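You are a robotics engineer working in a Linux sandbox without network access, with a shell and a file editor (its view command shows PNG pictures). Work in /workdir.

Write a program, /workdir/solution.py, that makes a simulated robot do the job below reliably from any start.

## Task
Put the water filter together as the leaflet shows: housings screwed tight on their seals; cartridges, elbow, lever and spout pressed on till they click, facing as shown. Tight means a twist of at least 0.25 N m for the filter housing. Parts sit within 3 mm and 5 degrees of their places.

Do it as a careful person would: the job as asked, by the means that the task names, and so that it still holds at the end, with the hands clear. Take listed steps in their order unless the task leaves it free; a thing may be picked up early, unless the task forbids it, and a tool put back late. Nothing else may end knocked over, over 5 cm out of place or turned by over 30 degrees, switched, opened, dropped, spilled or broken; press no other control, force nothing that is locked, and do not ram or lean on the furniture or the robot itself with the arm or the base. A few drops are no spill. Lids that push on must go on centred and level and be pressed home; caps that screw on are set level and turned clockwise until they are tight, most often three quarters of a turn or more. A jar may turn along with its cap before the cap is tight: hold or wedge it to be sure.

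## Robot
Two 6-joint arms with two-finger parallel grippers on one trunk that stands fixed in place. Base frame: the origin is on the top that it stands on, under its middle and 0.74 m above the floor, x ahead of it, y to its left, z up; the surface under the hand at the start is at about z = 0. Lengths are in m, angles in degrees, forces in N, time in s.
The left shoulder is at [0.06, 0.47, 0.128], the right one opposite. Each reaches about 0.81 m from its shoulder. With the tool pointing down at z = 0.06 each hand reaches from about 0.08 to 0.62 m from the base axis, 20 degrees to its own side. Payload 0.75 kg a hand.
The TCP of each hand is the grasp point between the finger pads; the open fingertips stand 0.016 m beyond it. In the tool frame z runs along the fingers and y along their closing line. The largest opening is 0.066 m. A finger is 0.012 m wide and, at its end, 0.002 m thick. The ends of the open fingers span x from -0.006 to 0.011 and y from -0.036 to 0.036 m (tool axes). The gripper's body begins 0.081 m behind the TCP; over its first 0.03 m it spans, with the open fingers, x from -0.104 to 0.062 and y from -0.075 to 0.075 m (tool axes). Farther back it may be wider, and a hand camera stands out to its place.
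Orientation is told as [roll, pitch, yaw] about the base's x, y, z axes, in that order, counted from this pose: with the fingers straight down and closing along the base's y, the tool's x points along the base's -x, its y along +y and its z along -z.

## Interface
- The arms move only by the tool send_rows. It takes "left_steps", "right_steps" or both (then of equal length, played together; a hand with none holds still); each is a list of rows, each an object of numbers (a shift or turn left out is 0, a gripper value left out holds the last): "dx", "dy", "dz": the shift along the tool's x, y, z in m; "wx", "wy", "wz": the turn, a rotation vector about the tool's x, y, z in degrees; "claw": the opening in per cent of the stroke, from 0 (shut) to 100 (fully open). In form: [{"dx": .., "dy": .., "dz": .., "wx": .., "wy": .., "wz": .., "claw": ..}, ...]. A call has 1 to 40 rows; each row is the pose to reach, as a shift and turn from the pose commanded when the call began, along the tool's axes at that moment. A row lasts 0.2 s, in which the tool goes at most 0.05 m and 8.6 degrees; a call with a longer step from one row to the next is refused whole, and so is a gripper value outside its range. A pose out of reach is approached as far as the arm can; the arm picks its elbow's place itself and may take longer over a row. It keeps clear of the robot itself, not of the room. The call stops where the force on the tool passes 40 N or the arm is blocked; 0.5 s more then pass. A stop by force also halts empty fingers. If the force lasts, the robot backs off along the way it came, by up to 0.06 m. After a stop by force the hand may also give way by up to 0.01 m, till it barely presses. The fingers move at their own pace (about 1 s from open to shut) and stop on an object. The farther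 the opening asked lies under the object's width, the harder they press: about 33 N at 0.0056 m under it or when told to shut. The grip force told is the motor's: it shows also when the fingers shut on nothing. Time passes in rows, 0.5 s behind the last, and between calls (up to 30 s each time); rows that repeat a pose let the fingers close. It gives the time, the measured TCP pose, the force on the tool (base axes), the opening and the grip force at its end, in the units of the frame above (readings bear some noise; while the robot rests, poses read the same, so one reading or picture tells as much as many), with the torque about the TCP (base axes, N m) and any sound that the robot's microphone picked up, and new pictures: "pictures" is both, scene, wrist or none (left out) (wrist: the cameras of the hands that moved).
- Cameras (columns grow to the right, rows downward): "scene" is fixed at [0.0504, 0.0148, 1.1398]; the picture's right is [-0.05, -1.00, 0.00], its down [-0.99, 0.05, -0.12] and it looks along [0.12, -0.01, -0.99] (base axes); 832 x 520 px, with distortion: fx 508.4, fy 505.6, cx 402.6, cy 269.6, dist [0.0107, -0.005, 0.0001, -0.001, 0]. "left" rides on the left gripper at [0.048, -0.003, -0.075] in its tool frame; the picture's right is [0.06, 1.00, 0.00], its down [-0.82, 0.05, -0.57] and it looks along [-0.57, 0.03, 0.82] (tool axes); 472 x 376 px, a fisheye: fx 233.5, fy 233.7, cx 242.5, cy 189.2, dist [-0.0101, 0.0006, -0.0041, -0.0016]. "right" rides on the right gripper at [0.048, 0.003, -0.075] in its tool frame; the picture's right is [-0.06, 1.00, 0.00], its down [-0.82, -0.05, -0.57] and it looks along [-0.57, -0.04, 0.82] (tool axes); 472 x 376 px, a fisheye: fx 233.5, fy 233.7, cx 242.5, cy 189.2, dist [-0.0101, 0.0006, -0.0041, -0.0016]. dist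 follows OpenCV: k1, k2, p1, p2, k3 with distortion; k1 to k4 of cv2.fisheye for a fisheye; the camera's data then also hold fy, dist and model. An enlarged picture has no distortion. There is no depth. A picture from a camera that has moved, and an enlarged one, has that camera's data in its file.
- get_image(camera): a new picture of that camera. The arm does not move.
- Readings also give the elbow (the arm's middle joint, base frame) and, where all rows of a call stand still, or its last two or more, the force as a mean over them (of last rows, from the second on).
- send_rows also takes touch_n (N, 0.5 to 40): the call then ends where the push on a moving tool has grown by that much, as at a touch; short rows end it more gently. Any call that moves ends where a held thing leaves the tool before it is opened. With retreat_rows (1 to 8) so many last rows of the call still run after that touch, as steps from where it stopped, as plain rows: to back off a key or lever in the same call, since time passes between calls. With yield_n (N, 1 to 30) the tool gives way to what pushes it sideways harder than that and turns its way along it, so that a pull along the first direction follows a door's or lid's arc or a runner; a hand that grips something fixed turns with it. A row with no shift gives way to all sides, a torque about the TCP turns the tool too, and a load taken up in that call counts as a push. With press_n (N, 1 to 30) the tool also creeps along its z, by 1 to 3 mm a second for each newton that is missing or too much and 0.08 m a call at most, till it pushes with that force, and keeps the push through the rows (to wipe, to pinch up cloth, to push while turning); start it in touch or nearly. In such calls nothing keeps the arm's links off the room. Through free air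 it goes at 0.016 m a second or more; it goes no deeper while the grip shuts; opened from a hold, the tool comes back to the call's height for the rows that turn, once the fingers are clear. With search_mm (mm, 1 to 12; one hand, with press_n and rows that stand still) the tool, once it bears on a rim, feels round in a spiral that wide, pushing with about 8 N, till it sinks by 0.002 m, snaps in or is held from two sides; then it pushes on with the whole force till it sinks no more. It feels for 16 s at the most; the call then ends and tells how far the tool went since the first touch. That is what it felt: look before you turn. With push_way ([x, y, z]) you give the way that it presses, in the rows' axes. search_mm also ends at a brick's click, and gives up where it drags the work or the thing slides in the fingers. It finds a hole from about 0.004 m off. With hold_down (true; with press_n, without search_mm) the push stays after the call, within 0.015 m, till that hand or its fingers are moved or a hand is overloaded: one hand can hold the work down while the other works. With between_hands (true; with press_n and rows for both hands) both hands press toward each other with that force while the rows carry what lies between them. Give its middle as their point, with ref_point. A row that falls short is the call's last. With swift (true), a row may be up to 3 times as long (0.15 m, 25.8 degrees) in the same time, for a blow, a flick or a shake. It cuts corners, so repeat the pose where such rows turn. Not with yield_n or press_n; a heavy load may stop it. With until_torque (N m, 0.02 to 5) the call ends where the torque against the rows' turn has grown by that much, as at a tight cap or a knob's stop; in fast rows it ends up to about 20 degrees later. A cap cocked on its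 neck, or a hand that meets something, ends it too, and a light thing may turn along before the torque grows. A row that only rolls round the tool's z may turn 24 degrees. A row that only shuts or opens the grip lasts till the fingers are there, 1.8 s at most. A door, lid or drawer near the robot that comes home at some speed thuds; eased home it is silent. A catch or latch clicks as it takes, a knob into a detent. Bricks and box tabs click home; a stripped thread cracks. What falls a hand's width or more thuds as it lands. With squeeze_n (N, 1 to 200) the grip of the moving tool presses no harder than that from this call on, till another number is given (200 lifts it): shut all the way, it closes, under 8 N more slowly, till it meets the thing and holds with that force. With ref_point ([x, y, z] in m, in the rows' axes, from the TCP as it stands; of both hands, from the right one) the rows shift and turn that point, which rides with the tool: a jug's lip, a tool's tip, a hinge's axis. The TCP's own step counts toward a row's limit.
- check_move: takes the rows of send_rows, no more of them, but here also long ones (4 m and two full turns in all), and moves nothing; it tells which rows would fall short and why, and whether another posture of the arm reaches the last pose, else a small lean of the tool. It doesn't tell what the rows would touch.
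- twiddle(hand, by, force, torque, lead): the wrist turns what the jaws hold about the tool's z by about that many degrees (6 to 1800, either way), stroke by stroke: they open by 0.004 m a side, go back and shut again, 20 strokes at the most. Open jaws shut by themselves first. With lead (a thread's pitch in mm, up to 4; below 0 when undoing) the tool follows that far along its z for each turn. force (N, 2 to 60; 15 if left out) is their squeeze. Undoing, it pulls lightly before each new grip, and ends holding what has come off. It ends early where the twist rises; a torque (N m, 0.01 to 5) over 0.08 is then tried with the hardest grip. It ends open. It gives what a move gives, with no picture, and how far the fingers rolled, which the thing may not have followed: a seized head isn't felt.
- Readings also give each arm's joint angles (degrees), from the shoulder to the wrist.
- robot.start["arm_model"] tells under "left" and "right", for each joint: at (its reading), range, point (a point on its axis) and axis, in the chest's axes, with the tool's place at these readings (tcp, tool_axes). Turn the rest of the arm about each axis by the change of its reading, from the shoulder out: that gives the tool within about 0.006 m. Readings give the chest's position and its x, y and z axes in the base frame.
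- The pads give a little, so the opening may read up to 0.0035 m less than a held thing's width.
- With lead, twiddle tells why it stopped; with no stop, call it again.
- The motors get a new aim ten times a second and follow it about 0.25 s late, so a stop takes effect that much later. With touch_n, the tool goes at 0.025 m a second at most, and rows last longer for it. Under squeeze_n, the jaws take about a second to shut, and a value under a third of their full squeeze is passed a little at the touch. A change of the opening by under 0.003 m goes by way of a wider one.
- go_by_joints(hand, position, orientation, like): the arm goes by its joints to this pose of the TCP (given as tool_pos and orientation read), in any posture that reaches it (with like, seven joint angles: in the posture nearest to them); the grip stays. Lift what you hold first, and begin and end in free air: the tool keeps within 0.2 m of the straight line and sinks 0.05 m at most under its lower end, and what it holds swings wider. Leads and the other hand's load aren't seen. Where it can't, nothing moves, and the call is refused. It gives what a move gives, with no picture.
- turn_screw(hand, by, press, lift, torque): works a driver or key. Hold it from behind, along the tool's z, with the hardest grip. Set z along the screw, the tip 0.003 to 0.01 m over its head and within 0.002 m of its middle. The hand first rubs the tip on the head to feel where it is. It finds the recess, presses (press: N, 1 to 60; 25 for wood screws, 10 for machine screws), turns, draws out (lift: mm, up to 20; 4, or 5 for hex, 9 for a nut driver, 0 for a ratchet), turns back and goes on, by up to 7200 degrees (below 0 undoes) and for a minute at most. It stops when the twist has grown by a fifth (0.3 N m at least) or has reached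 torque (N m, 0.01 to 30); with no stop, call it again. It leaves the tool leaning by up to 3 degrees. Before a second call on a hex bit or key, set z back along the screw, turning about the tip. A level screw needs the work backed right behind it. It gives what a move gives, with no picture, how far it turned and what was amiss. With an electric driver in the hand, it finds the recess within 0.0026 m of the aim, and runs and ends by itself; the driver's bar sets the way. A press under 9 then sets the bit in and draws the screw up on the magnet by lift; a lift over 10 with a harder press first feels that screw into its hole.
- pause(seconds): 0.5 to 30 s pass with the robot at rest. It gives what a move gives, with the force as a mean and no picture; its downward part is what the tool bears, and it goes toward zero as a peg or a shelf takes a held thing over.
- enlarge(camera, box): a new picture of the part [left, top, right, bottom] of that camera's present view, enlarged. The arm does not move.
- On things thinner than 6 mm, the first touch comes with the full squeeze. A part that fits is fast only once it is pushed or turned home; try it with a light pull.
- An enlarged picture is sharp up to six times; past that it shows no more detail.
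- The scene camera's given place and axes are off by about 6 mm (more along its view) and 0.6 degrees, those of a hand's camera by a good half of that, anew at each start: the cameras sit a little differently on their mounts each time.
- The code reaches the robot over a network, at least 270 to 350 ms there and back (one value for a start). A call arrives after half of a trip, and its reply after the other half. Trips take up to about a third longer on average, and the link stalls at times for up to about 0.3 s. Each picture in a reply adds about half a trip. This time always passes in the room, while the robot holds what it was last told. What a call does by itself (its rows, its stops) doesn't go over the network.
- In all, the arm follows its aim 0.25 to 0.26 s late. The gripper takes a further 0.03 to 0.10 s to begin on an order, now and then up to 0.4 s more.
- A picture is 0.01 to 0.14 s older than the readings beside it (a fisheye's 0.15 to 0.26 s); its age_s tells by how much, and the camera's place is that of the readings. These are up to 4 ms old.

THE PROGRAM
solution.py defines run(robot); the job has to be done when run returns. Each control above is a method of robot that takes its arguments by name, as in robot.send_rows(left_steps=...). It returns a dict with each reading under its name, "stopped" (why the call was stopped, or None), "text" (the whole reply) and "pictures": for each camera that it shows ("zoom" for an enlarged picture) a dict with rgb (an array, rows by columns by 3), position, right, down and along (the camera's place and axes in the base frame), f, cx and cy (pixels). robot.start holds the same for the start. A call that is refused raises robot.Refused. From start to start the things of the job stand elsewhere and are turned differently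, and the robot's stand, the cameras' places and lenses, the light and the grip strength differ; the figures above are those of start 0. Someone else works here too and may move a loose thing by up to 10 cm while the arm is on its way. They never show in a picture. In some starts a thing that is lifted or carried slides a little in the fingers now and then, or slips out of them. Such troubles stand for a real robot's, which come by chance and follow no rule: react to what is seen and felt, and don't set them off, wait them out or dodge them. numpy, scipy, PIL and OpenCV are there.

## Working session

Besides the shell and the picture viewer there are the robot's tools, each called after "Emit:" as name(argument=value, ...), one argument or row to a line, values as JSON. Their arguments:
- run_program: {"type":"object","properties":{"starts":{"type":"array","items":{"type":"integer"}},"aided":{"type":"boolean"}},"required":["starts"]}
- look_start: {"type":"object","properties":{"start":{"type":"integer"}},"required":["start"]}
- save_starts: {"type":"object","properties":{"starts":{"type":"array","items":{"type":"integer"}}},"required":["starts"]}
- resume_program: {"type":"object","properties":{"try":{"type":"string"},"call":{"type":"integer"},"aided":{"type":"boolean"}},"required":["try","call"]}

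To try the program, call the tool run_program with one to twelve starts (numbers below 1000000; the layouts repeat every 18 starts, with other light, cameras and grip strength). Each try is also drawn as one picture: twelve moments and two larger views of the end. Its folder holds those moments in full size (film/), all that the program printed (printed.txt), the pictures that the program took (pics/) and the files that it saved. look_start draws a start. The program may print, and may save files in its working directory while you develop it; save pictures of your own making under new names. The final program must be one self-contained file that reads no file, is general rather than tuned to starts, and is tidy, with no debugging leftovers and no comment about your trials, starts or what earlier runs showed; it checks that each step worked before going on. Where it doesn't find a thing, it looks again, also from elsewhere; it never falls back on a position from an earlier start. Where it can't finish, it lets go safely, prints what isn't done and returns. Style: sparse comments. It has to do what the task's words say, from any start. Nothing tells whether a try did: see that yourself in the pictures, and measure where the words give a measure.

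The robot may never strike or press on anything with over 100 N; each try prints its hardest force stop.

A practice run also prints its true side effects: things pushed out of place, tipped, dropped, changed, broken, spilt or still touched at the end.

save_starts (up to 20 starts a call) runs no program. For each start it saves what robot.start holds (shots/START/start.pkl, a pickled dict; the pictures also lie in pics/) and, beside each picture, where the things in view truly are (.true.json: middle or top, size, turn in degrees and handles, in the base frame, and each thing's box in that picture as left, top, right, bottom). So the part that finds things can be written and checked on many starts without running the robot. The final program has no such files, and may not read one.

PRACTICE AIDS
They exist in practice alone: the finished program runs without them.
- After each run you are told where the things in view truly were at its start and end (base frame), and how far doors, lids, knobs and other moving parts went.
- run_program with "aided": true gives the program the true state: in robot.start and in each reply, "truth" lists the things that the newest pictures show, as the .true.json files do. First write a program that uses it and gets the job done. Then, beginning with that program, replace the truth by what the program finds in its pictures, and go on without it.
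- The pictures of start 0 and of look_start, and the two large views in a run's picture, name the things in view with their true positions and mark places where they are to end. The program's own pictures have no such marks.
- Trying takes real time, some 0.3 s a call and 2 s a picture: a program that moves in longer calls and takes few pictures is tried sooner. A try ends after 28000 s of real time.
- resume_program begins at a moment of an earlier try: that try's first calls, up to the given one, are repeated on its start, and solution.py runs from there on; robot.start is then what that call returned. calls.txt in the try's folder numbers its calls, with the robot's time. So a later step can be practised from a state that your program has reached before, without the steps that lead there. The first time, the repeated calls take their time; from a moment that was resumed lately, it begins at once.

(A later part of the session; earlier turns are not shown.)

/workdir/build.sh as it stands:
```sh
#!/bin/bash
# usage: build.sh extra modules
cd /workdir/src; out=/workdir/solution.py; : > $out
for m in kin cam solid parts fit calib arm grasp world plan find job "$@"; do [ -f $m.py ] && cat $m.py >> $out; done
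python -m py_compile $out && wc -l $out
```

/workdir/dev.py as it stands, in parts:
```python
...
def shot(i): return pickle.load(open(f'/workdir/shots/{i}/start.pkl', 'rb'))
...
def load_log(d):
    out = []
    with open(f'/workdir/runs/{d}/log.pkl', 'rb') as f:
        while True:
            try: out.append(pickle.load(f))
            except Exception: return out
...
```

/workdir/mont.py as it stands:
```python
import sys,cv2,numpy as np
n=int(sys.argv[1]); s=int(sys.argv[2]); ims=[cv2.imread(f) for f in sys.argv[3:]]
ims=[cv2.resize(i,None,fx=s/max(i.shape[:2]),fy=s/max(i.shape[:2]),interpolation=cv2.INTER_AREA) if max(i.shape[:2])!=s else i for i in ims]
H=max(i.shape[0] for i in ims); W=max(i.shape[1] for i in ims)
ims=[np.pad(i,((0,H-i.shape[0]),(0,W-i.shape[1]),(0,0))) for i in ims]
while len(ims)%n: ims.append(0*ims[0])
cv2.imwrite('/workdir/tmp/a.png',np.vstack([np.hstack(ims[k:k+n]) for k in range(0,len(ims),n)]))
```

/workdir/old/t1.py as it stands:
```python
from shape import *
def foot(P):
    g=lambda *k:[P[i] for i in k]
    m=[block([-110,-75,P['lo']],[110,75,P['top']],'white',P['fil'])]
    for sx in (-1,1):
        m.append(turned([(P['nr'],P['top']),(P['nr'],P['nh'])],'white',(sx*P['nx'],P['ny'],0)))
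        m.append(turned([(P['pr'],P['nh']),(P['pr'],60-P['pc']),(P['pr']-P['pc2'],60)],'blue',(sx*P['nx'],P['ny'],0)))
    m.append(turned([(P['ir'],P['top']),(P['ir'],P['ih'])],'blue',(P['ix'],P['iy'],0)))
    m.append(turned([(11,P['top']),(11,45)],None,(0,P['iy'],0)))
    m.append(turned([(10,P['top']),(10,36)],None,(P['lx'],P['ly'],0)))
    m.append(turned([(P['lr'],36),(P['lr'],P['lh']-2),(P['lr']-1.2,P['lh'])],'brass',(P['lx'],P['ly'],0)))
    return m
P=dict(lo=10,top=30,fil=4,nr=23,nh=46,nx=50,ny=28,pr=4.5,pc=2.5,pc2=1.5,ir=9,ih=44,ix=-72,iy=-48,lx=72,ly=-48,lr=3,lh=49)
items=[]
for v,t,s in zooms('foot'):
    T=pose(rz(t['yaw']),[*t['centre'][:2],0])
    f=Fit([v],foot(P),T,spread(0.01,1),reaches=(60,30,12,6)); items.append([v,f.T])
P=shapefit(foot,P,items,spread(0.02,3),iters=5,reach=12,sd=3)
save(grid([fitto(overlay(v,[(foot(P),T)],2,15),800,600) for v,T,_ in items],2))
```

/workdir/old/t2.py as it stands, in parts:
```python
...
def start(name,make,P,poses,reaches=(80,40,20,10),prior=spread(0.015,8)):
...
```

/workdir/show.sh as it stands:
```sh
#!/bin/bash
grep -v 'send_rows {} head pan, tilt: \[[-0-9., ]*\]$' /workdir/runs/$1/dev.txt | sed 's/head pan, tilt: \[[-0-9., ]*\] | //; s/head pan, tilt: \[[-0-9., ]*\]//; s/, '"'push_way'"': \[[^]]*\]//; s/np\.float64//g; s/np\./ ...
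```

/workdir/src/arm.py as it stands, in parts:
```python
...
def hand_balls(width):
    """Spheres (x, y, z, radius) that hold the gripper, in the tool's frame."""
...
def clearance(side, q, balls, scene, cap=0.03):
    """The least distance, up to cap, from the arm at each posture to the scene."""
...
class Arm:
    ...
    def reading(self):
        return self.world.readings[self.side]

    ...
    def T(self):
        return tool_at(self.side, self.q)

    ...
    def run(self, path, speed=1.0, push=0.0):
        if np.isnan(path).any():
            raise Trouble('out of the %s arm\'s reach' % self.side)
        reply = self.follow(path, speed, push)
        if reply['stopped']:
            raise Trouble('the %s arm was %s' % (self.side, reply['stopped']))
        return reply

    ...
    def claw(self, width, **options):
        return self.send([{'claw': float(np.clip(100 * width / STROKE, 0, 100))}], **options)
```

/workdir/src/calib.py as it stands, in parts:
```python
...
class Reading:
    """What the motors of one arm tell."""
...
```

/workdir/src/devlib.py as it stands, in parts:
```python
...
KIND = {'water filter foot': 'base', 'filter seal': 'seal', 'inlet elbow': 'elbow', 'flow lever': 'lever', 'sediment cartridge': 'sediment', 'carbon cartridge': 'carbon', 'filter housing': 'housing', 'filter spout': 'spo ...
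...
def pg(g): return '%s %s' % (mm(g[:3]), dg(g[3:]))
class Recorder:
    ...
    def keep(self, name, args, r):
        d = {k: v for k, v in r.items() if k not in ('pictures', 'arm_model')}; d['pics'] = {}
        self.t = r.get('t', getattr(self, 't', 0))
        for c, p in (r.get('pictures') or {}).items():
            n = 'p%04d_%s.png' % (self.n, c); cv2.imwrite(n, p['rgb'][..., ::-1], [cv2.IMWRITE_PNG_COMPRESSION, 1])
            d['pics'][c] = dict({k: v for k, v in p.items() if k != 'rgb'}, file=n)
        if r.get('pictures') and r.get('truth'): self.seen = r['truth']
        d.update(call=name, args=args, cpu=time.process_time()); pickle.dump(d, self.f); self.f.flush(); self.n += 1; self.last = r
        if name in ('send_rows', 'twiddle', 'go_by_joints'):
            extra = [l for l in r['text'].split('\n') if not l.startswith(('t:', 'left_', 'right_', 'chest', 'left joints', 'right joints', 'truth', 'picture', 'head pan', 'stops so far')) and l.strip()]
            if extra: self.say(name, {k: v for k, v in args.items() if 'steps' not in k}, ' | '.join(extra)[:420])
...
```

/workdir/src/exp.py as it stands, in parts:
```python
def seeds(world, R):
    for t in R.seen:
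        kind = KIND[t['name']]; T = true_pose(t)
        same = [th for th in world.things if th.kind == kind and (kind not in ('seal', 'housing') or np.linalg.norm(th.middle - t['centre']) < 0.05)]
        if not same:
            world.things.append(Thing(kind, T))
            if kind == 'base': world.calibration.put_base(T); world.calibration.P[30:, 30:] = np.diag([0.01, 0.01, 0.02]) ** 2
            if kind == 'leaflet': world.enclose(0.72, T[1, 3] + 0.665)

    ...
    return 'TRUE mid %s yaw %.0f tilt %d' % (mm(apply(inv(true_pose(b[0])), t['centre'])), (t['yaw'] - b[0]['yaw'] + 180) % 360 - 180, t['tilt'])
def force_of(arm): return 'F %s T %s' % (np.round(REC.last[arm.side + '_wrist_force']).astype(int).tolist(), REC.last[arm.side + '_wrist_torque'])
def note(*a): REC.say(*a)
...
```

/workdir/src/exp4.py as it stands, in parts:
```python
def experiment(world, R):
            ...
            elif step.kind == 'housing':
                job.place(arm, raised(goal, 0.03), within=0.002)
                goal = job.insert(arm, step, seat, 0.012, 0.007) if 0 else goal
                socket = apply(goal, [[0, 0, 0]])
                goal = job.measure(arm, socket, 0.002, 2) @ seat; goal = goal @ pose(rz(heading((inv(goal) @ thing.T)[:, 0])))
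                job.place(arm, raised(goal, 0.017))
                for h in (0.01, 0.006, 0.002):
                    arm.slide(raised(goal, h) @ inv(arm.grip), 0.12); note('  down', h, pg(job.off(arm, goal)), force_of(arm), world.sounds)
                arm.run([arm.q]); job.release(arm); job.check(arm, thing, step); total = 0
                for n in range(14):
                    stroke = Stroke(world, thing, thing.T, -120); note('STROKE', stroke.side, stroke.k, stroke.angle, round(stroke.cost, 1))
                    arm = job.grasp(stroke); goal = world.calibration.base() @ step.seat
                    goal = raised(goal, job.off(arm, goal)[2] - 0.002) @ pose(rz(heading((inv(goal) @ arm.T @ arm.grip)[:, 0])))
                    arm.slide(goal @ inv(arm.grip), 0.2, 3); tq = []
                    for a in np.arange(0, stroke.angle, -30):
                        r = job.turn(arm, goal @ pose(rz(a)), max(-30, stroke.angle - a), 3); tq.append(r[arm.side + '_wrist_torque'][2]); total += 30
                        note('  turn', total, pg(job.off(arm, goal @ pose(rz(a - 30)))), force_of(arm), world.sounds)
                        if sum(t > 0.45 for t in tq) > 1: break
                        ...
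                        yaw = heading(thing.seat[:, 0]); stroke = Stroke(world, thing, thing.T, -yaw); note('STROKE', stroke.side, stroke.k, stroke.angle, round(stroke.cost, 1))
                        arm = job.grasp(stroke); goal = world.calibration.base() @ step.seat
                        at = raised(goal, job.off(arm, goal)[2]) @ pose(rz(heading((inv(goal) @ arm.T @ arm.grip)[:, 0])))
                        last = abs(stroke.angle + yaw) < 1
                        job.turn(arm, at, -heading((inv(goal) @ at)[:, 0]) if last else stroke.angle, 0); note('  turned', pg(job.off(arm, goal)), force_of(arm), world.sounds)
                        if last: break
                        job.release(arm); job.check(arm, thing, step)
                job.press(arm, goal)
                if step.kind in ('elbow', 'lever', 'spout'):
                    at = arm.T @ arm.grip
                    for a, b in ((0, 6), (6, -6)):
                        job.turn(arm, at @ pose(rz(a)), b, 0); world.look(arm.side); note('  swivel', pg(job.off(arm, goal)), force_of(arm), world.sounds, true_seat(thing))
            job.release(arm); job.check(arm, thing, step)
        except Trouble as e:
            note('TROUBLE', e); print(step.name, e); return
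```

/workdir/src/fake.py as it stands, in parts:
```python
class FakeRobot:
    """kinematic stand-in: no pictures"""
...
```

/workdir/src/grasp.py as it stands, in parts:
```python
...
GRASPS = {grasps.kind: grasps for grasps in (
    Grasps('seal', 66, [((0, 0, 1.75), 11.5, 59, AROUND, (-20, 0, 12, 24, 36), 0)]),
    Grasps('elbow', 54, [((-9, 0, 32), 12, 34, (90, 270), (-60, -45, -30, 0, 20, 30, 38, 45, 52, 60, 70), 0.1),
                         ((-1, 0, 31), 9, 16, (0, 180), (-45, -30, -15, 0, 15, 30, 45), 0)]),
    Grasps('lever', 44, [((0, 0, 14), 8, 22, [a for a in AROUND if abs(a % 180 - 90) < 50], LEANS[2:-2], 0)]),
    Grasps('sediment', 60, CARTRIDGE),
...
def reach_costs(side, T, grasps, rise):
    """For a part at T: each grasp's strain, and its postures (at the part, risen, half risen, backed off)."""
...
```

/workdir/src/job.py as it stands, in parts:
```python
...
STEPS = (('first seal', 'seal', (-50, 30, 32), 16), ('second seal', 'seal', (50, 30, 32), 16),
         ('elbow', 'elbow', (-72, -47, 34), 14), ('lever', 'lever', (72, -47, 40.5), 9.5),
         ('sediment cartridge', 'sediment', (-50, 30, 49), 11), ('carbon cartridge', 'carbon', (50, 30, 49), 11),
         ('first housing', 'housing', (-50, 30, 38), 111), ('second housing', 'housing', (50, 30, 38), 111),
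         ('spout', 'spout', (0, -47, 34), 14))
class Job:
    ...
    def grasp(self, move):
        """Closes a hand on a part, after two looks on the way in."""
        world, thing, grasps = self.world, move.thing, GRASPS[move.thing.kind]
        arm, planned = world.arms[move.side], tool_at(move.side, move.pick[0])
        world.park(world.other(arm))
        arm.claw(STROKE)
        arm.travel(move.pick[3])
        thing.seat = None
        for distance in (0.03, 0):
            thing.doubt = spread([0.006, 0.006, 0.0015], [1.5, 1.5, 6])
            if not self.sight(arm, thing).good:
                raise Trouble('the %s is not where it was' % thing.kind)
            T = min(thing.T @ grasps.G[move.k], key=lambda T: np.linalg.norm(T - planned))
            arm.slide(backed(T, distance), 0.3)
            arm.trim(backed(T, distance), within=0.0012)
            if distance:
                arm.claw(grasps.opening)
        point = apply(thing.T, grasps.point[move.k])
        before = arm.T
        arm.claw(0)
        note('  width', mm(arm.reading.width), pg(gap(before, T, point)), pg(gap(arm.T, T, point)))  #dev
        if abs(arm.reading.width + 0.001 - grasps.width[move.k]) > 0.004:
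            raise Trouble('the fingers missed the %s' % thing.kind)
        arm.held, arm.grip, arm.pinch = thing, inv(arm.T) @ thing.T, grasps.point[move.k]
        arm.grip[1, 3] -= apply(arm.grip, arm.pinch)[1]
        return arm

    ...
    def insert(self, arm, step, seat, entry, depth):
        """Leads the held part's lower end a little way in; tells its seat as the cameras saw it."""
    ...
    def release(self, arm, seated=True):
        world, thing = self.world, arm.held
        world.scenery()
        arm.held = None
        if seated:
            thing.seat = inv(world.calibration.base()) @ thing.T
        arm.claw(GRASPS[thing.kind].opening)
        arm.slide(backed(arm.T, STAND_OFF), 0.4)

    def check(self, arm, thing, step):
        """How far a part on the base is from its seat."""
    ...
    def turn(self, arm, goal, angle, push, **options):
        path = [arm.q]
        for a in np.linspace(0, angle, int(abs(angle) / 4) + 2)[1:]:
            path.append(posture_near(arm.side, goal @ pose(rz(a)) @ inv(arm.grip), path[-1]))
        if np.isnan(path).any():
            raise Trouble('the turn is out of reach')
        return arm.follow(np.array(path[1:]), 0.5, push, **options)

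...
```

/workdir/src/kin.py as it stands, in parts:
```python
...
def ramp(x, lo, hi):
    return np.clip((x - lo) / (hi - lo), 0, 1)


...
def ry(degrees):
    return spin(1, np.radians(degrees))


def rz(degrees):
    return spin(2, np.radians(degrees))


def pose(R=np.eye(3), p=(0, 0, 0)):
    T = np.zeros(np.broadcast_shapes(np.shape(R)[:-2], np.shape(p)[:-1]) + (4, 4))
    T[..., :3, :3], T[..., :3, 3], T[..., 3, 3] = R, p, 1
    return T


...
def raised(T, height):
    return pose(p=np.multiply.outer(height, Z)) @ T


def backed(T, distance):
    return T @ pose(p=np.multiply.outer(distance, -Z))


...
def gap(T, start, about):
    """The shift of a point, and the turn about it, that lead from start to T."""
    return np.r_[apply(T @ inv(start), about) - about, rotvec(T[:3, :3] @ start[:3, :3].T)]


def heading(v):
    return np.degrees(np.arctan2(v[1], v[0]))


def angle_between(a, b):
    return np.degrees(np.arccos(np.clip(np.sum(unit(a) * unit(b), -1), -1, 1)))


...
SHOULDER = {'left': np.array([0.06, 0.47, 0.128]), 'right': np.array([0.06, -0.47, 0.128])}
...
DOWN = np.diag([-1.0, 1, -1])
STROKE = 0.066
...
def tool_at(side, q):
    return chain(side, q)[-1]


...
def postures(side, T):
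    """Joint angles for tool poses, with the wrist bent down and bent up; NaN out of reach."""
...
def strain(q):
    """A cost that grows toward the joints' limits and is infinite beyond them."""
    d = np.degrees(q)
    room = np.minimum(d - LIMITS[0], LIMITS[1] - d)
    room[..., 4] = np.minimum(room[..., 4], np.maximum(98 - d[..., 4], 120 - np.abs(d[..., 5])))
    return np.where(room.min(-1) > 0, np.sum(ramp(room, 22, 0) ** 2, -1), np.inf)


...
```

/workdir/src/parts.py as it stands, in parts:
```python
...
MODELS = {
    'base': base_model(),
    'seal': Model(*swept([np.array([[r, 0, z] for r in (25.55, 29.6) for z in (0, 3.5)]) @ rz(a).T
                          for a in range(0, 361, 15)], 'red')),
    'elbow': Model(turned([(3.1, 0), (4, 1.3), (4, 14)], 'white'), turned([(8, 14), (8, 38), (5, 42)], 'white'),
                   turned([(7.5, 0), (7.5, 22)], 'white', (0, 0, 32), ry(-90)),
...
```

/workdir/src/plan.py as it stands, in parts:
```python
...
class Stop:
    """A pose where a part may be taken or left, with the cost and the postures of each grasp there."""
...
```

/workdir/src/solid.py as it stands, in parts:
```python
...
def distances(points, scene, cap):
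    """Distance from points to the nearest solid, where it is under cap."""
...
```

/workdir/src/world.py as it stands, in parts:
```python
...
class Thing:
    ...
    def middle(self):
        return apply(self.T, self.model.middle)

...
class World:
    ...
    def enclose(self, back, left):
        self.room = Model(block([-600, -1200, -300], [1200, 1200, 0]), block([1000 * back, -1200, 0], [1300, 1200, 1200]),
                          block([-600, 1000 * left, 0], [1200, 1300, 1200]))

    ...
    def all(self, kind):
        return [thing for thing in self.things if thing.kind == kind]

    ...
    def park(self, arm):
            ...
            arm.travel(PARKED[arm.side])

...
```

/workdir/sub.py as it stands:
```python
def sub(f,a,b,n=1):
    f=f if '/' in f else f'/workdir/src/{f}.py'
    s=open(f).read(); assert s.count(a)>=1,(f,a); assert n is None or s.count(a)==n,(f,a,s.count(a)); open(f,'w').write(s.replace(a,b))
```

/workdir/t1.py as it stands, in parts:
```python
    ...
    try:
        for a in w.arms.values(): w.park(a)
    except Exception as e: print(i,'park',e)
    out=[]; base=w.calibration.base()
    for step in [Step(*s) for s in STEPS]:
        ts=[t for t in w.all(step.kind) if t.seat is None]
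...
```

```bash
cd /workdir && for r in 4 14 17; do ./show.sh 013_start$r | cut -c1-250 | sed -n '1,9p'; done; ./show.sh 013_start4 | cut -c1-200 | grep '  sight\|  width'; ./show.sh 013_start14 | cut -c1-250 | sed -n '/PLAN elbow/,$p' | head -24
```

```text
[5 12s] cal left 0.92 229 True [0.4,-0.4,-0.2,-4.0,-2.6,-1.4]
[7 18s] cal left 0.93 248 False [0.1,-0.5,0.2,-4.0,-3.2,-1.6]
[9 26s] cal left 0.97 263 True [0.1,-0.6,0.2,-4.2,-3.3,-1.3]
[11 31s] cal left 0.96 253 False [0.2,-0.5,0.1,-4.2,-3.2,-1.3]
[14 40s] cal right 0.99 231 True [0.3,0.1,0.2,-3.5,-0.1,-4.4]
[16 46s] cal right 1.0 227 False [0.1,0.0,0.4,-3.3,-0.1,-4.7]
[18 53s] cal right 0.97 288 True [0.1,0.2,0.2,-3.4,-0.3,-4.6]
[20 58s] cal right 0.99 227 False [0.1,0.2,0.2,-3.4,-0.4,-4.7]
[22 64s] base est-true [6.0,-6.1,5.3] yaw -92.0/-92 tilt 0.0/0
[5 12s] cal left 0.95 268 True [-0.5,0.2,0.1,4.7,0.2,-0.9]
[7 17s] cal left 0.94 253 False [-0.6,0.0,0.1,5.0,0.2,-1.4]
[9 23s] cal left 0.99 313 True [-0.8,0.4,0.0,4.5,-0.3,-1.4]
[11 29s] cal left 0.97 301 False [-0.9,0.3,0.1,4.4,-0.3,-1.4]
[14 39s] cal right 0.99 243 True [-0.3,0.2,-0.1,2.2,-0.9,1.5]
[16 45s] cal right 0.99 293 False [-0.5,0.2,-0.1,2.2,-0.8,1.3]
[18 53s] cal right 0.99 277 True [-0.6,0.3,-0.2,2.3,-0.6,1.1]
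[20 59s] cal right 0.99 264 False [-0.8,0.3,-0.2,2.4,-0.4,0.9]
[22 68s] base est-true [1.3,3.1,5.3] yaw -74.7/-75 tilt 0.0/0
[5 12s] cal left 0.92 253 True [0.2,-0.1,-0.0,-1.8,1.1,-0.7]
[7 18s] cal left 0.92 248 False [0.2,-0.1,-0.1,-1.9,1.2,-0.7]
[9 23s] cal left 0.98 282 True [0.5,-0.3,0.2,-2.2,1.8,0.1]
[11 29s] cal left 0.96 274 False [0.5,-0.2,0.1,-2.1,1.8,0.1]
[14 38s] cal right 0.99 251 True [1.6,0.8,0.1,-3.8,-1.1,1.5]
[16 43s] cal right 0.99 234 False [1.5,0.9,0.0,-4.0,-1.2,1.3]
[18 51s] cal right 0.98 272 True [1.2,1.0,-0.3,-3.8,-0.6,1.2]
[20 56s] cal right 0.99 311 False [1.1,0.7,0.1,-3.6,-0.7,0.9]
[22 63s] base est-true [-1.4,-2.9,5.3] yaw -63.2/-64 tilt 0.0/0
[29 76s]   sight seal 0.97 490 [7.3,-5.6,-0.1] [0.3,-0.3,9.3] est-true [7.2,-5.6,-0.1] yaw 97.2/88 tilt 0.4/0
[35 83s]   sight seal 0.98 476 [0.1,0.4,0.4] [-0.1,-0.1,-0.2] est-true [7.3,-5.2,0.2] yaw 97.0/88 tilt 0.4/0
[40 92s]   width 57.6 [-0.5,0.2,-1.0] [0.2,0.3,-0.3] [-0.7,-0.1,-0.6] [0.2,0.3,-0.3]
[67 136s]   sight seal 1.0 432 [11.2,-6.6,0.9] [-0.1,0.0,1.3] est-true [11.1,-6.6,0.8] yaw 89.3/88 tilt 0.1/0
[72 142s]   sight seal 0.96 443 [0.6,0.2,0.8] [-0.0,-0.1,-2.3] est-true [11.7,-6.4,1.4] yaw 87.0/88 tilt 0.1/0
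[75 148s]   width 57.6 [-0.2,0.5,-0.5] [-0.0,-0.0,-0.1] [-0.8,0.4,-1.0] [0.1,0.2,-0.2]
[106 199s]   sight elbow 0.98 232 [1.4,1.2,-0.1] [-0.2,0.5,-0.3] est-true [9.8,-6.1,1.5] yaw -176.3/-176 tilt 96.4/97
[114 209s]   sight elbow 0.96 227 [0.1,0.1,-0.2] [-0.0,0.1,-0.0] est-true [9.9,-6.0,1.4] yaw -176.4/-176 tilt 96.4/97
[120 220s]   width 32.7 [0.8,-0.7,0.8] [-0.4,-0.0,-0.3] [0.8,0.3,0.2] [-0.2,0.2,-0.2]
[146 267s]   sight elbow 0.75 79 [0.4,-0.6,-0.6] [-0.3,-0.9,-0.0] est-true [8.5,-7.3,0.2] yaw -32.3/-32 tilt 1.3/0
[150 272s]   sight elbow 0.63 71 [-0.2,0.2,-0.4] [0.0,-0.2,-0.1] est-true [8.3,-7.1,-0.1] yaw -32.4/-32 tilt 1.4/0
[152 276s]   width 14.9 [-0.7,-0.6,0.5] [-0.0,0.3,-0.2] [-0.3,-0.1,-0.6] [0.2,0.2,-0.2]
[89 171s] PLAN elbow left True 5.01 k 21 lean 20 70 yaw 60
[94 183s]   sight elbow 0.99 237 [-0.8,0.8,0.2] [0.3,0.2,-0.3] est-true [0.2,3.5,-1.9] yaw 165.5/166 tilt 89.8/90
[99 189s]   sight elbow 0.99 232 [0.1,0.0,-0.2] [0.1,0.1,-0.0] est-true [0.3,3.5,-2.0] yaw 165.5/166 tilt 89.7/90
[103 197s]   width 33.1 [0.4,0.4,-0.7] [0.1,0.1,0.2] [-0.2,-0.3,-1.0] [-0.0,0.2,-0.1]
[111 215s]   measure base 0.69/465 anchor 0.98/424 [-1.0,1.3,0.2] [0.2,0.2,0.0] ['0.94/52','0.76/215'] far [0.9,0.4,-0.6] [0.2,0.1,0.7] own [0.0,-0.2,-0.2] [0.1,0.1,-0.0] est-true [2.5,2.5,-0.4] yaw -14.2/-15 tilt 0.5/0
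[117 221s]   measure base 0.64/318 anchor 0.98/421 [-1.0,1.2,0.4] [0.3,0.2,0.1] ['0.95/55','0.78/215'] far [0.6,-0.6,-0.1] [-0.2,0.2,0.1] own [-0.3,0.3,-0.4] [-0.1,-0.1,-0.0] est-true [2.8,1.7,-0.2] yaw -14.5/-15 tilt 0.6/1
[119 227s]   hover 0.7 [-0.5,0.3,18.5] [0.2,-0.2,-0.3]
[120 230s]   lowered [0.8,-0.3,5.5] [0.1,-0.2,-0.2] F [-1,-2,7] T [0.3,-0.12,0.0] []
[124 233s]   check elbow 0.79/192 [-0.3,0.5,1.4] tilt 0.6 yaw 59.5 TRUE mid [-75.9,-55.2,56.0] yaw 59 tilt 0
[124 233s] STROKE left 28 -59.45436640515775 1.5
[129 246s]   sight elbow 0.73 79 [0.6,0.5,-0.5] [-0.0,-0.7,-1.7] est-true [3.0,3.1,-0.0] yaw -16.9/-16 tilt 1.2/0
[133 250s]   sight elbow 0.62 69 [0.0,-0.3,-0.4] [0.0,0.1,0.1] est-true [3.0,2.8,-0.4] yaw -16.8/-16 tilt 1.1/0
[135 255s]   width 14.9 [-0.1,-0.6,0.1] [-0.1,0.1,-0.0] [0.1,0.6,-1.8] [0.0,-0.1,0.5]
[136 260s]   turned [0.1,-0.8,1.1] [0.0,0.1,0.3] F [-4,9,0] T [-0.34,-0.03,0.08] []
[137 262s] send_rows {} heard: snap
[137 262s]   press 0.1 [-0.5,-1.2,0.0] [-0.1,-0.0,-0.0] F [0,-4,9] T [0.27,0.08,0.03] ['snap']
[140 265s] Traceback (most recent call last):
  File "solution.py",line 1384,in run
    experiment(world,R)
    ~~~~~~~~~~^^^^^^^^^^
  File "solution.py",line 1435,in experiment
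    job.turn(arm,at @ pose(rz(a)),b,0); world.look(arm.side); note('  swivel',pg(job.off(arm,goal)),force_of(arm),world.sounds,true_seat(thing))
                                                                                                          ~~~~~~~~^^^^^
  File "solution.py",line 1360,in force_of
```

```bash
cd /workdir && cat > t9.py <<'E'
from dev import *
for i in (4,14,17,0):
    s=shot(i)
    print(i,[np.round(s['arm_model'][k][0]['point'] if isinstance(s['arm_model'][k],list) else s['arm_model'][k]['joints'][0]['point'],4) for k in ('left','right')], s['chest position'])
L=load_log('013_start4')
for l in L[:60:6]:
    if 'left_tool_pos' in l:
        r=Reading('left',l); q=np.radians(np.delete(l['left_joint angles'],2))*[-1,1,1,-1,1,-1]
        print(pg(gap(r.T,tool_at('left',q),r.T[:3,3])),l['chest position'])
E
python t9.py; python mont.py 4 390 $(ls runs/013_start4/o*.jpg | sed -n '3,4p;7p;15,22p;25p')
```

```text
Traceback (most recent call last):
  File "/workdir/t9.py", line 4, in <module>
    print(i,[np.round(s['arm_model'][k][0]['point'] if isinstance(s['arm_model'][k],list) else s['arm_model'][k]['joints'][0]['point'],4) for k in ('left','right')], s['chest position'])
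                                                                                               ~~~~~~~~~~~~~~~~~^^^^^^^^^^
KeyError: 'joints'
```

View /workdir/tmp/a.png

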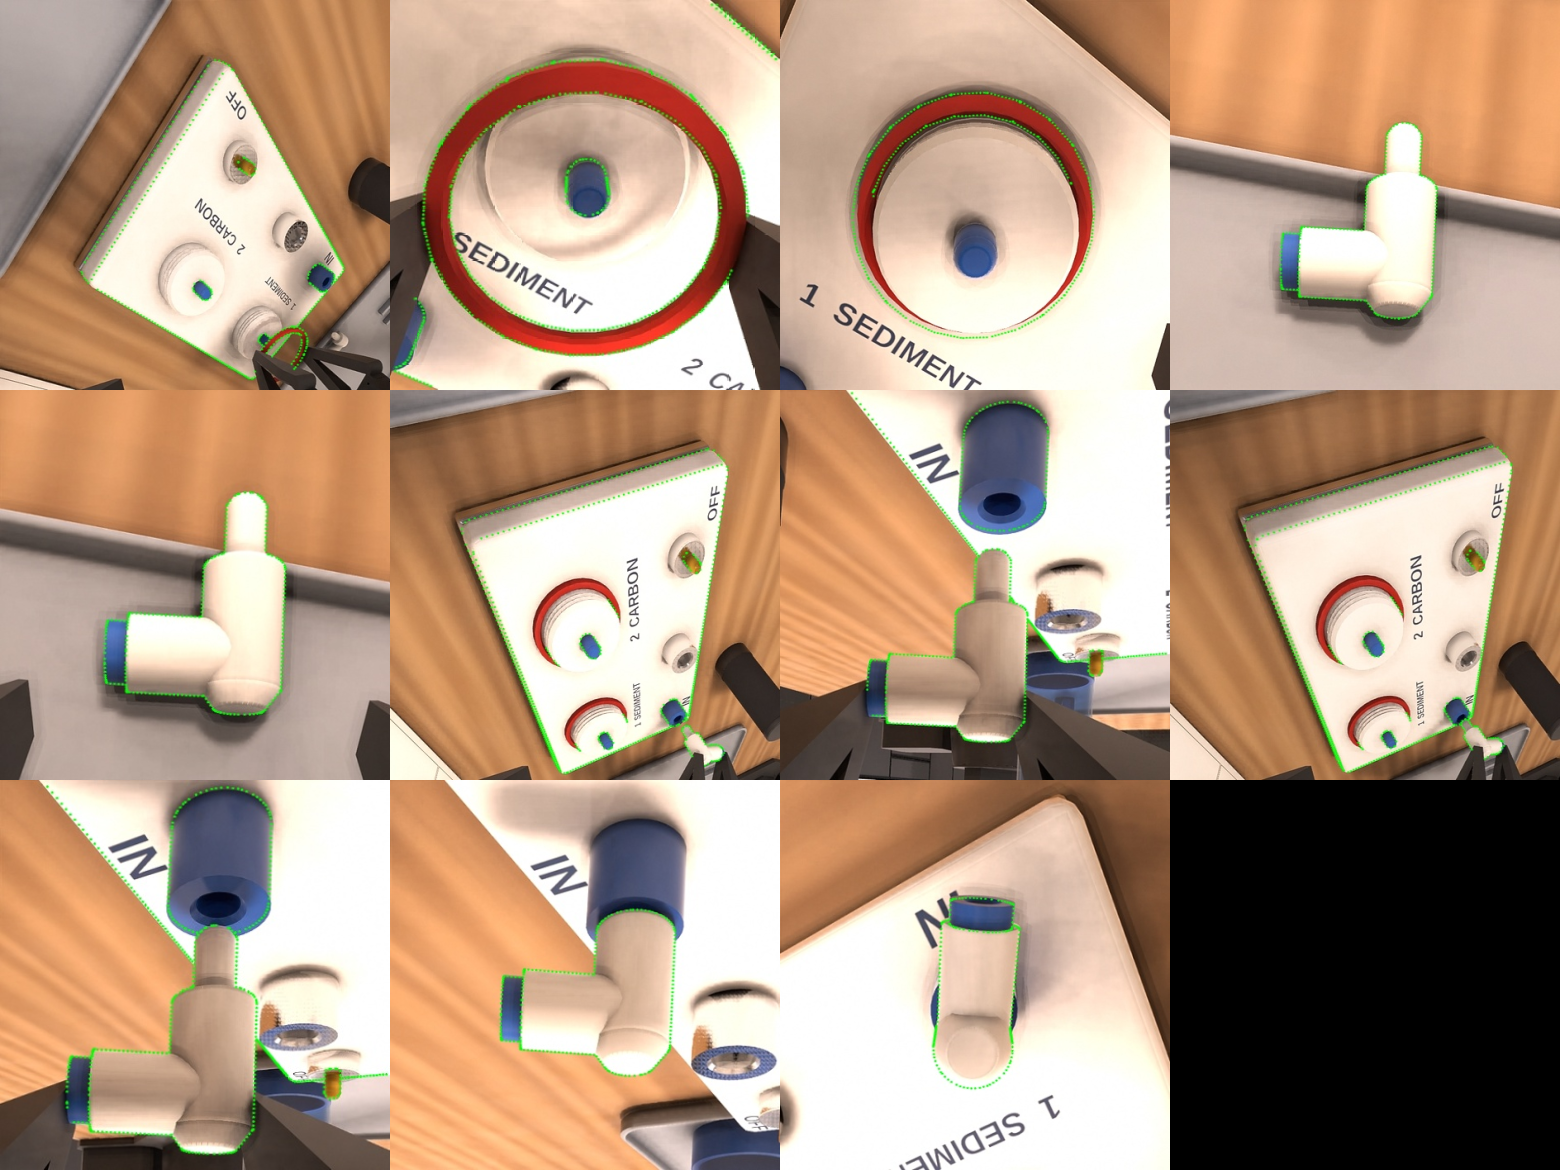

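```bash
cd /workdir && cat > t9.py <<'E'
import os; os.environ['MODS']='kin cam solid parts fit calib arm grasp world plan job exp fake'
from dev import *
import dev
L=load_log('013_start4')
for l in L[:60:12]:
    if 'left_tool_pos' in l:
        r=Reading('left',l); q=np.radians(np.delete(l['left_joint angles'],2))*[-1,1,1,-1,1,-1]
        print(pg(gap(r.T,tool_at('left',q),r.T[:3,3])),l['chest position'])
os.chdir('tmp')
for i,kind in ((1,'elbow'),(5,'elbow'),(12,'elbow'),(15,'elbow'),(16,'elbow'),(17,'elbow'),(6,'seal'),(10,'carbon'),(13,'carbon')):
    R=dev.REC=Recorder(FakeRobot(i)); w=World(R); R.seen=R.start['truth']; seeds(w,R)
    for th in w.all(kind):
        near=sorted((round(distances(th.middle[None],[(o.model,o.T)],[0.3])[0],3),o.kind) for o in w.things if o is not th)[:3]
        st=Stop(w,th,th.T); print(i,kind,np.round(th.middle,3),round(heading(th.T[:,0])),near,'back',[np.round(t.T[:2,3],2) for t in w.all('leaflet')],{s:round(st.cost[s].min(),1) for s in SHOULDER},'reach',{s:round(reach_costs(s,th.T,GRASPS[kind],0.04)[0].min(),1) for s in SHOULDER})
E
python t9.py
```

```text
[-0.2, 0.2, 1.0] [-0.1, -0.1, 0.1] [0.0, -0.0, 0.1281]
[-0.7, 0.1, -0.1] [-0.0, -0.1, 0.0] [0.0, -0.0, 0.1281]
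[-0.7, 0.8, 0.1] [0.1, 0.1, 0.0] [0.0, -0.0, 0.1281]
[-0.3, 0.1, 0.9] [-0.1, 0.0, -0.0] [0.0, -0.0, 0.1281]
1 elbow [0.485 0.381 0.011] 57 [(np.float64(0.005), 'seal tray'), (np.float64(0.094), 'carbon'), (np.float64(0.113), 'leaflet')] back [array([0.62, 0.06])] {'left': np.float64(inf), 'right': np.float64(inf)} reach {'left': np.float64(inf), 'right': np.float64(inf)}
5 elbow [0.377 0.036 0.008] 48 [(np.float64(0.063), 'base'), (np.float64(0.063), 'housing'), (np.float64(0.101), 'leaflet')] back [array([0.57, 0.01])] {'left': np.float64(inf), 'right': np.float64(inf)} reach {'left': np.float64(inf), 'right': np.float64(0.4)}
12 elbow [0.63  0.236 0.008] -80 [(np.float64(0.099), 'carbon'), (np.float64(0.169), 'leaflet'), (np.float64(0.173), 'seal tray')] back [array([ 0.62, -0.14])] {'left': np.float64(inf), 'right': np.float64(inf)} reach {'left': np.float64(0.0), 'right': np.float64(inf)}
15 elbow [0.476 0.165 0.008] 34 [(np.float64(0.053), 'leaflet'), (np.float64(0.079), 'carbon'), (np.float64(0.082), 'base')] back [array([0.62, 0.11])] {'left': np.float64(inf), 'right': np.float64(inf)} reach {'left': np.float64(inf), 'right': np.float64(inf)}
16 elbow [0.495 0.314 0.008] 32 [(np.float64(0.086), 'seal tray'), (np.float64(0.094), 'leaflet'), (np.float64(0.199), 'sediment')] back [array([0.57, 0.01])] {'left': np.float64(inf), 'right': np.float64(inf)} reach {'left': np.float64(0.1), 'right': np.float64(inf)}
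17 elbow [0.148 0.291 0.012] -75 [(np.float64(0.012), 'seal tray'), (np.float64(0.052), 'seal'), (np.float64(0.071), 'seal')] back [array([ 0.56, -0.03])] {'left': np.float64(0.0), 'right': np.float64(inf)} reach {'left': np.float64(0.0), 'right': np.float64(inf)}
6 seal [0.254 0.368 0.015] 90 [(np.float64(0.006), 'seal tray'), (np.float64(0.08), 'seal'), (np.float64(0.111), 'elbow')] back [array([ 0.62, -0.06])] {'left': np.float64(0.0), 'right': np.float64(inf)} reach {'left': np.float64(0.0), 'right': np.float64(inf)}
6 seal [0.254 0.258 0.015] 90 [(np.float64(0.006), 'seal tray'), (np.float64(0.08), 'seal'), (np.float64(0.123), 'elbow')] back [array([ 0.62, -0.06])] {'left': np.float64(0.0), 'right': np.float64(inf)} reach {'left': np.float64(0.0), 'right': np.float64(inf)}
10 carbon [0.407 0.573 0.05 ] 97 [(np.float64(0.079), 'seal tray'), (np.float64(0.103), 'sediment'), (np.float64(0.195), 'seal')] back [] {'left': np.float64(inf), 'right': np.float64(inf)} reach {'left': np.float64(0.0), 'right': np.float64(inf)}
13 carbon [0.319 0.57  0.05 ] -108 [(np.float64(0.072), 'seal tray'), (np.float64(0.121), 'seal'), (np.float64(0.226), 'seal')] back [] {'left': np.float64(inf), 'right': np.float64(inf)} reach {'left': np.float64(0.0), 'right': np.float64(inf)}
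```

```bash
cd /workdir && cat > src/grasp.py <<'E'


# ---- Grasps

class Grasps:
    """Tool poses in a part's frame. Those in one row differ only by a turn that the part's shape hides.

    A set is: the pinched point, how far ahead of the TCP it lies, the width there (all in mm),
    the hand's azimuths and leans about that point, and a cost."""

    def __init__(self, kind, *sets):
        self.kind, rows = kind, []
        for point, depth, width, azimuths, leans, cost in sets:
            for lean in leans:
                G = pose(rz(np.array(azimuths)) @ ry(-lean) @ DOWN, np.array(point) / 1000) @ pose(p=(-0.0025, 0, -depth / 1000))
                rows += [(g, np.array(point) / 1000, width / 1000, cost) for g in ([G] if kind in ROUND else G[:, None])]
        self.G, self.point, self.width, self.cost = (np.array(column) for column in zip(*rows))
        self.opening = np.minimum(self.width + 0.022, STROKE)


def both_ways(*leans):
    return sorted({*leans, *(-lean for lean in leans)})


ROUND = ('seal', 'sediment', 'carbon', 'housing')
AROUND, LEANS = range(0, 360, 15), (-90, -75, -60, -45, -30, -15, 0, 12, 24, 36, 48, 60, 75, 90)
CARTRIDGE = ((0, 0, 82), 4, 38, AROUND, LEANS, 0), ((0, 0, 58), 0, 38, AROUND, both_ways(45, 60, 75, 90), 0.2)
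GRASPS = {grasps.kind: grasps for grasps in (
    Grasps('seal', ((0, 0, 1.75), 11.5, 59, AROUND, (-32, -20, 0, 12, 24, 36), 0), ((0, 0, 1.75), 14.6, 59, AROUND, [0], 1),
           ((0, 0, 1.75), 15.6, 59, AROUND, [12], 1.5)),
    Grasps('elbow', ((-9, 0, 32), 12, 34, (90, 270), both_ways(0, 20, 30, 38, 45, 52, 60, 70, 80, 90, 105, 120), 0.1),
           ((-1, 0, 31), 9, 16, (0, 180), both_ways(0, 15, 30, 45), 0)),
    Grasps('lever', ((0, 0, 14), 8, 22, [a for a in AROUND if abs(a % 180 - 90) < 50], LEANS[3:-3], 0)),
    Grasps('sediment', *CARTRIDGE),
    Grasps('carbon', *CARTRIDGE),
    Grasps('housing', ((0, 0, 138), 10, 39.4, AROUND, LEANS[2:-2], 0),
           ((0, 0, 102), 0, 56, AROUND, both_ways(45, 60, 75, 90), 0.5)),
    Grasps('spout', ((0, 0, 112), 6, 10, AROUND, LEANS, 0.2), ((0, 0, 75), 6, 10, AROUND, both_ways(45, 60, 75, 90), 0)),
)}
STAND_OFF = 0.075


def grasp_costs(side, T, grasps, rise, scene):
    """For a part at T: each grasp's cost, and its postures (at the part, risen, half risen, backed off, half so)."""
    at = T @ grasps.G
    q = postures(side, np.stack([at, raised(at, rise), raised(at, rise / 2), backed(at, STAND_OFF), backed(at, STAND_OFF / 2)], -3))
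    swing = np.abs(q - q[..., :1, :]).max((-1, -2))
    cost = strain(q).max(-1) + 2 * ramp(np.abs(q[..., 4]).min(-1), 0.5, 0) ** 2 + ramp(swing, 0.5, 1.2) ** 2
    cost += 0.5 * (angle_between(at[..., :3, 2], -Z) / 60) ** 2 + 0.15 * (at[..., 2, 0] < -0.1)
    cost = np.where((swing < 1.2) & (at[..., 2, 2] < 0.05) & (np.abs(at[..., 2, 1]) < 0.33), cost, np.inf)
    cost, q = cost.min(0), np.where((cost[1] < cost[0])[..., None, None], q[1], q[0])
    for opening in set(grasps.opening):
        balls, part = hand_balls(opening), [(MODELS[grasps.kind], T)]
        tips = balls[:, 3] < 0.004
        for stops, spheres, things, wanted in (([0], balls[~tips], scene, 0.015), ([0], balls[tips], scene, 0.002),
                                               ([1, 2, 3, 4], balls, scene, 0.015), ([0, 4], balls, part, 0.002)):
            left = np.isfinite(cost) & (grasps.opening == opening)[:, None]
            if left.any():
                free = clearance(side, q[left][:, stops], spheres, things, wanted).min(1)
                cost[left] += np.where(free > 0, 1.5 * ramp(free, wanted, 0) ** 2, np.inf)
    return cost, q
E
python - <<'E'
import sys; sys.path.insert(0,'/workdir')
from sub import sub
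sub('job',"arm.claw(grasps.opening)\n","arm.claw(grasps.opening[move.k])\n")
sub('job',"arm.claw(GRASPS[thing.kind].opening)","arm.claw(arm.reading.width + 0.022)")
sub('exp',"REC.last[arm.side + '_wrist_force']","REC.forces[arm.side + '_wrist_force']"); sub('exp',"REC.last[arm.side + '_wrist_torque']","REC.forces[arm.side + '_wrist_torque']")
sub('devlib',"self.n += 1; self.last = r","self.n += 1; self.last = r\n        if 'left_wrist_force' in r: self.forces = r")
sub('exp4',"""                if step.kind in ('elbow', 'lever', 'spout'):
                    at = arm.T @ arm.grip
                    for a, b in ((0, 6), (6, -6)):
                        job.turn(arm, at @ pose(rz(a)), b, 0); world""","""                if step.kind in ('lever', 'spout'):
                    at = raised(arm.T @ arm.grip, -0.001)
                    for a, b in ((0, 6), (6, -6)):
                        job.turn(arm, at @ pose(rz(a)), b, 4); world""")
sub('exp4',"            job.release(arm); job.check(arm, thing, step)\n        except","            if arm.loaded: arm.run([arm.q])\n            job.release(arm); job.check(arm, thing, step)\n        except")
sub('exp4',"print(step.name, e); return","""print(step.name, e)
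            for arm in world.arms.values():
                if arm.held: return""")
sub('exp4',"for s in STEPS]:","for s in [STEPS[i] for i in (3, 8, 0, 4, 6, 1, 5, 7)]]:")
sub('exp',"    for t in R.seen:\n        if KIND[t['name']] == 'elbow':","    for t in R.seen:\n        if KIND[t['name']] == 'elbow' and 0:")
sub('/workdir/t1.py',"    try:\n        for a in w.arms.values(): w.park(a)","    if not w.all('leaflet'): w.enclose(0.72,0.77)\n    try:\n        for a in w.arms.values(): w.park(a)")
E
./build.sh devlib exp exp4; export OMP_NUM_THREADS=1; (python t1.py 1 5 6 10 > tmp/o1 2>&1 &  python t1.py 12 15 16 17 > tmp/o2 2>&1; wait); cat tmp/o1 tmp/o2
```

```text
1445 /workdir/solution.py
1 sea:l0.2/0,0 sea:l0.4/0,0 elb:-- lev:r0.2/15,15 sed:l0.1/0,0 car:l0.2/15,15 hou:l0.9/45,45(l-180 k4) hou:r1.2/60,60(l-120 k6) spo:r0.6/30,30 cpu 6.7
5 sea:l0.2/0,0 sea:l0.4/0,0 elb:l2.8/15,15>r3.0/38,52(l60) lev:r0.2/0,0 sed:l0.1/0,0 car:l0.2/15,15 hou:l0.4/30,30(l-180 k4) hou:r0.6/30,30(l-150 k7) spo:r0.8/30,30 cpu 5.6
6 sea:l0.9/20,20 sea:l4.2/0,0>r2.1/0,0 elb:l3.0/38,52(l-30)(r-30) lev:r0.1/0,0 sed:r0.3/30,30 car:r0.2/15,15 hou:r0.7/45,45(r-90 k7) hou:r0.6/30,30(r-135 k7) spo:r0.6/30,30 cpu 5.2
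10 sea:l0.2/0,0 sea:l0.3/0,0 elb:l3.8/20,70(l-60) lev:l0.2/15,15 sed:l0.1/0,0 car:l0.1/0,0 hou:l0.4/30,30(l-180 k4) hou:l1.5/60,60(l-150 k6) spo:r1.0/30,30 cpu 3.2
12 sea:l0.4/0,0 sea:l1.3/20,20 elb:l5.1/10,80(r-150) lev:r0.2/0,0 sed:l0.4/15,15 car:l0.5/30,30 hou:r0.4/30,30(r-135 k6) hou:r0.3/30,30(r-180 k4) spo:r0.4/0,0 cpu 5.2
15 sea:l0.3/0,0 sea:l0.4/0,0 elb:l2.3/0,0>l3.3/30,60(l120) lev:l0.6/30,30 sed:l0.2/0,0 car:l0.1/0,0 hou:r0.6/45,45(l-150 k6) hou:l0.7/45,45(l-180 k4) spo:r1.6/30,30 cpu 5.2
16 sea:l0.3/0,0 sea:l0.8/20,20 elb:l2.3/0,0>l2.9/38,52(r60) lev:r0.3/15,15 sed:l0.1/0,0 car:r0.3/30,30 hou:r0.4/30,30(l-165 k4) hou:r0.7/45,45(l-180 k4) spo:r0.5/0,0 cpu 6.0
17 sea:l0.2/0,0 sea:l0.6/0,0 elb:l1.6/46,60 lev:r0.2/0,0 sed:l0.2/0,0 car:r0.1/0,0 hou:l0.4/30,30(l-180 k4) hou:r0.4/30,30(r-180 k4) spo:r0.3/0,0 cpu 4.5
```

Emit:
run_program(
  starts=[14,17,7],
  aided=true,
)

```text
start 14: the program ran to its end; ended at 1252 s after 691 calls; force stops 0; side effects: filter housing1 is still touched; picture: runs/014_start14/film.png
truly, at the start (base frame, m): water filter foot middle [0.228, 0.029, 0.03], turned -75.0 degrees; filter seal middle [0.289, 0.412, 0.015], turned 94.0 degrees; filter seal middle [0.297, 0.303, 0.015], turned 94.0 degrees; inlet elbow middle [0.469, 0.103, 0.008], turned 166.0 degrees; flow lever middle [0.188, -0.304, 0.012], turned -2.0 degrees; sediment cartridge middle [0.418, 0.376, 0.054], turned 26.0 degrees; carbon cartridge middle [0.425, 0.026, 0.05], turned 14.0 degrees; filter housing middle [0.151, -0.186, 0.072], turned -15.0 degrees; filter housing middle [0.425, -0.104, 0.072], turned -83.0 degrees; filter spout middle [0.421, -0.318, 0.088], turned -88.0 degrees; grey housing tray middle [0.357,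 -0.32, 0.01], turned -88.0 degrees; filter leaflet middle [0.625, 0.01, 0.133], turned -90.0 degrees; grey cartridge tray middle [0.368, 0.363, 0.01], turned -86.0 degrees
truly, at the end (base frame, m): water filter foot middle [0.229, 0.029, 0.03], turned -75.0 degrees; filter seal middle [0.272, -0.012, 0.034], turned 9.0 degrees; filter seal middle [0.245, 0.085, 0.034], turned 59.0 degrees; inlet elbow middle [0.469, 0.103, 0.008], turned 166.0 degrees; flow lever middle [0.188, -0.056, 0.052], turned -77.0 degrees; sediment cartridge middle [0.415, 0.371, 0.054], turned 24.0 degrees; carbon cartridge middle [0.271, -0.012, 0.098], turned 0.0 degrees; filter housing middle [0.271, -0.012, 0.11], turned -158.0 degrees; filter housing middle [0.245, 0.085, 0.108], turned -68.0 degrees; filter spout middle [0.421, -0.318, 0.088], turned -88.0 degrees; filter leaflet middle [0.625, 0.01, 0.133], turned -90.0 degrees; grey housing tray middle [0.357, -0.32, 0.01], turned -88.0 degrees; grey cartridge tray middle [0.364, 0.36, 0.01], turned -88.0 degrees
spout the spout is not where it was
sediment cartridge the sediment is not where it was
second housing the fingers missed the housing
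cpu 22.287556644 calls 692

start 17: the program ran to its end; ended at 874 s after 510 calls; force stops 0; side effects: none; picture: runs/014_start17/film.png
truly, at the start (base frame, m): water filter foot middle [0.199, -0.02, 0.03], turned -64.0 degrees; filter seal middle [0.22, 0.33, 0.015], turned 90.0 degrees; filter seal middle [0.22, 0.22, 0.015], turned 90.0 degrees; inlet elbow middle [0.148, 0.291, 0.012], turned -75.0 degrees; flow lever middle [0.403, -0.147, 0.012], turned -180.0 degrees; sediment cartridge middle [0.344, 0.448, 0.05], turned -140.0 degrees; carbon cartridge middle [0.418, -0.076, 0.05], turned -8.0 degrees; filter housing middle [0.405, 0.027, 0.072], turned 157.0 degrees; filter housing middle [0.231, -0.267, 0.076], turned -153.0 degrees; filter spout middle [0.35, -0.393, 0.088], turned -105.0 degrees; filter leaflet middle [0.565, -0.031, 0.133], turned -90.0 degrees; grey housing tray middle [0.288, -0.376, 0.01], turned -105.0 degrees; grey cartridge tray middle [0.295, 0.275, 0.01], turned -90.0 degrees
truly, at the end (base frame, m): water filter foot middle [0.2, -0.02, 0.03], turned -64.0 degrees; filter seal middle [0.248, -0.052, 0.034], turned 80.0 degrees; filter seal middle [0.204, 0.038, 0.034], turned 72.0 degrees; inlet elbow middle [0.148, 0.291, 0.012], turned -75.0 degrees; flow lever middle [0.403, -0.147, 0.012], turned -180.0 degrees; sediment cartridge middle [0.205, 0.038, 0.098], turned 146.0 degrees; carbon cartridge middle [0.249, -0.051, 0.099], turned 7.0 degrees; filter housing middle [0.204, 0.038, 0.108], turned 124.0 degrees; filter housing middle [0.312, -0.213, 0.037], turned -177.0 degrees; filter spout middle [0.35, -0.393, 0.088], turned -105.0 degrees; filter leaflet middle [0.565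, -0.031, 0.133], turned -90.0 degrees; grey cartridge tray middle [0.295, 0.275, 0.01], turned -90.0 degrees
lever the lever is not where it was
spout the spout is not where it was
second housing the right arm was stopped in row 14 (right hand): the held thing left the tool; the commanded pose is now the measured one
cpu 18.504268802 calls 511

start 7: the program ran to its end; ended at 1348 s after 737 calls; force stops 0; side effects: none; picture: runs/014_start7/film.png
truly, at the start (base frame, m): water filter foot middle [0.225, -0.078, 0.03], turned 114.0 degrees; filter seal middle [0.229, 0.286, 0.015], turned 96.0 degrees; filter seal middle [0.241, 0.176, 0.015], turned 96.0 degrees; inlet elbow middle [0.375, 0.02, 0.008], turned -81.0 degrees; flow lever middle [0.415, -0.074, 0.012], turned 129.0 degrees; sediment cartridge middle [0.093, 0.273, 0.05], turned -16.0 degrees; carbon cartridge middle [0.378, 0.212, 0.054], turned -98.0 degrees; filter housing middle [0.304, -0.303, 0.076], turned -133.0 degrees; filter housing middle [0.405, -0.225, 0.072], turned -118.0 degrees; filter spout middle [0.36, -0.405, 0.088], turned -90.0 degrees; grey cartridge tray middle [0.31, 0.239, 0.01], turned -84.0 degrees; filter leaflet middle [0.576, -0.1, 0.133], turned -90.0 degrees; grey housing tray middle [0.295, -0.405, 0.01], turned -90.0 degrees
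truly, at the end (base frame, m): water filter foot middle [0.223, -0.078, 0.03], turned 114.0 degrees; filter seal middle [0.176, -0.045, 0.034], turned 69.0 degrees; filter seal middle [0.216, -0.136, 0.034], turned 47.0 degrees; inlet elbow middle [0.375, 0.02, 0.008], turned -81.0 degrees; flow lever middle [0.25, 0.013, 0.052], turned 114.0 degrees; sediment cartridge middle [0.216, -0.136, 0.098], turned 55.0 degrees; carbon cartridge middle [0.176, -0.045, 0.098], turned -141.0 degrees; filter housing middle [0.176, -0.044, 0.108], turned -91.0 degrees; filter housing middle [0.216, -0.136, 0.108], turned -92.0 degrees; filter spout middle [0.36, -0.405, 0.088], turned -90.0 degrees; grey cartridge tray middle [0.31, 0.239, 0.01], turned -84.0 degrees; filter leaflet middle [0.576, -0.1, 0.133], turned -90.0 degrees
spout the spout is not where it was
cpu 27.375741647 calls 738
```

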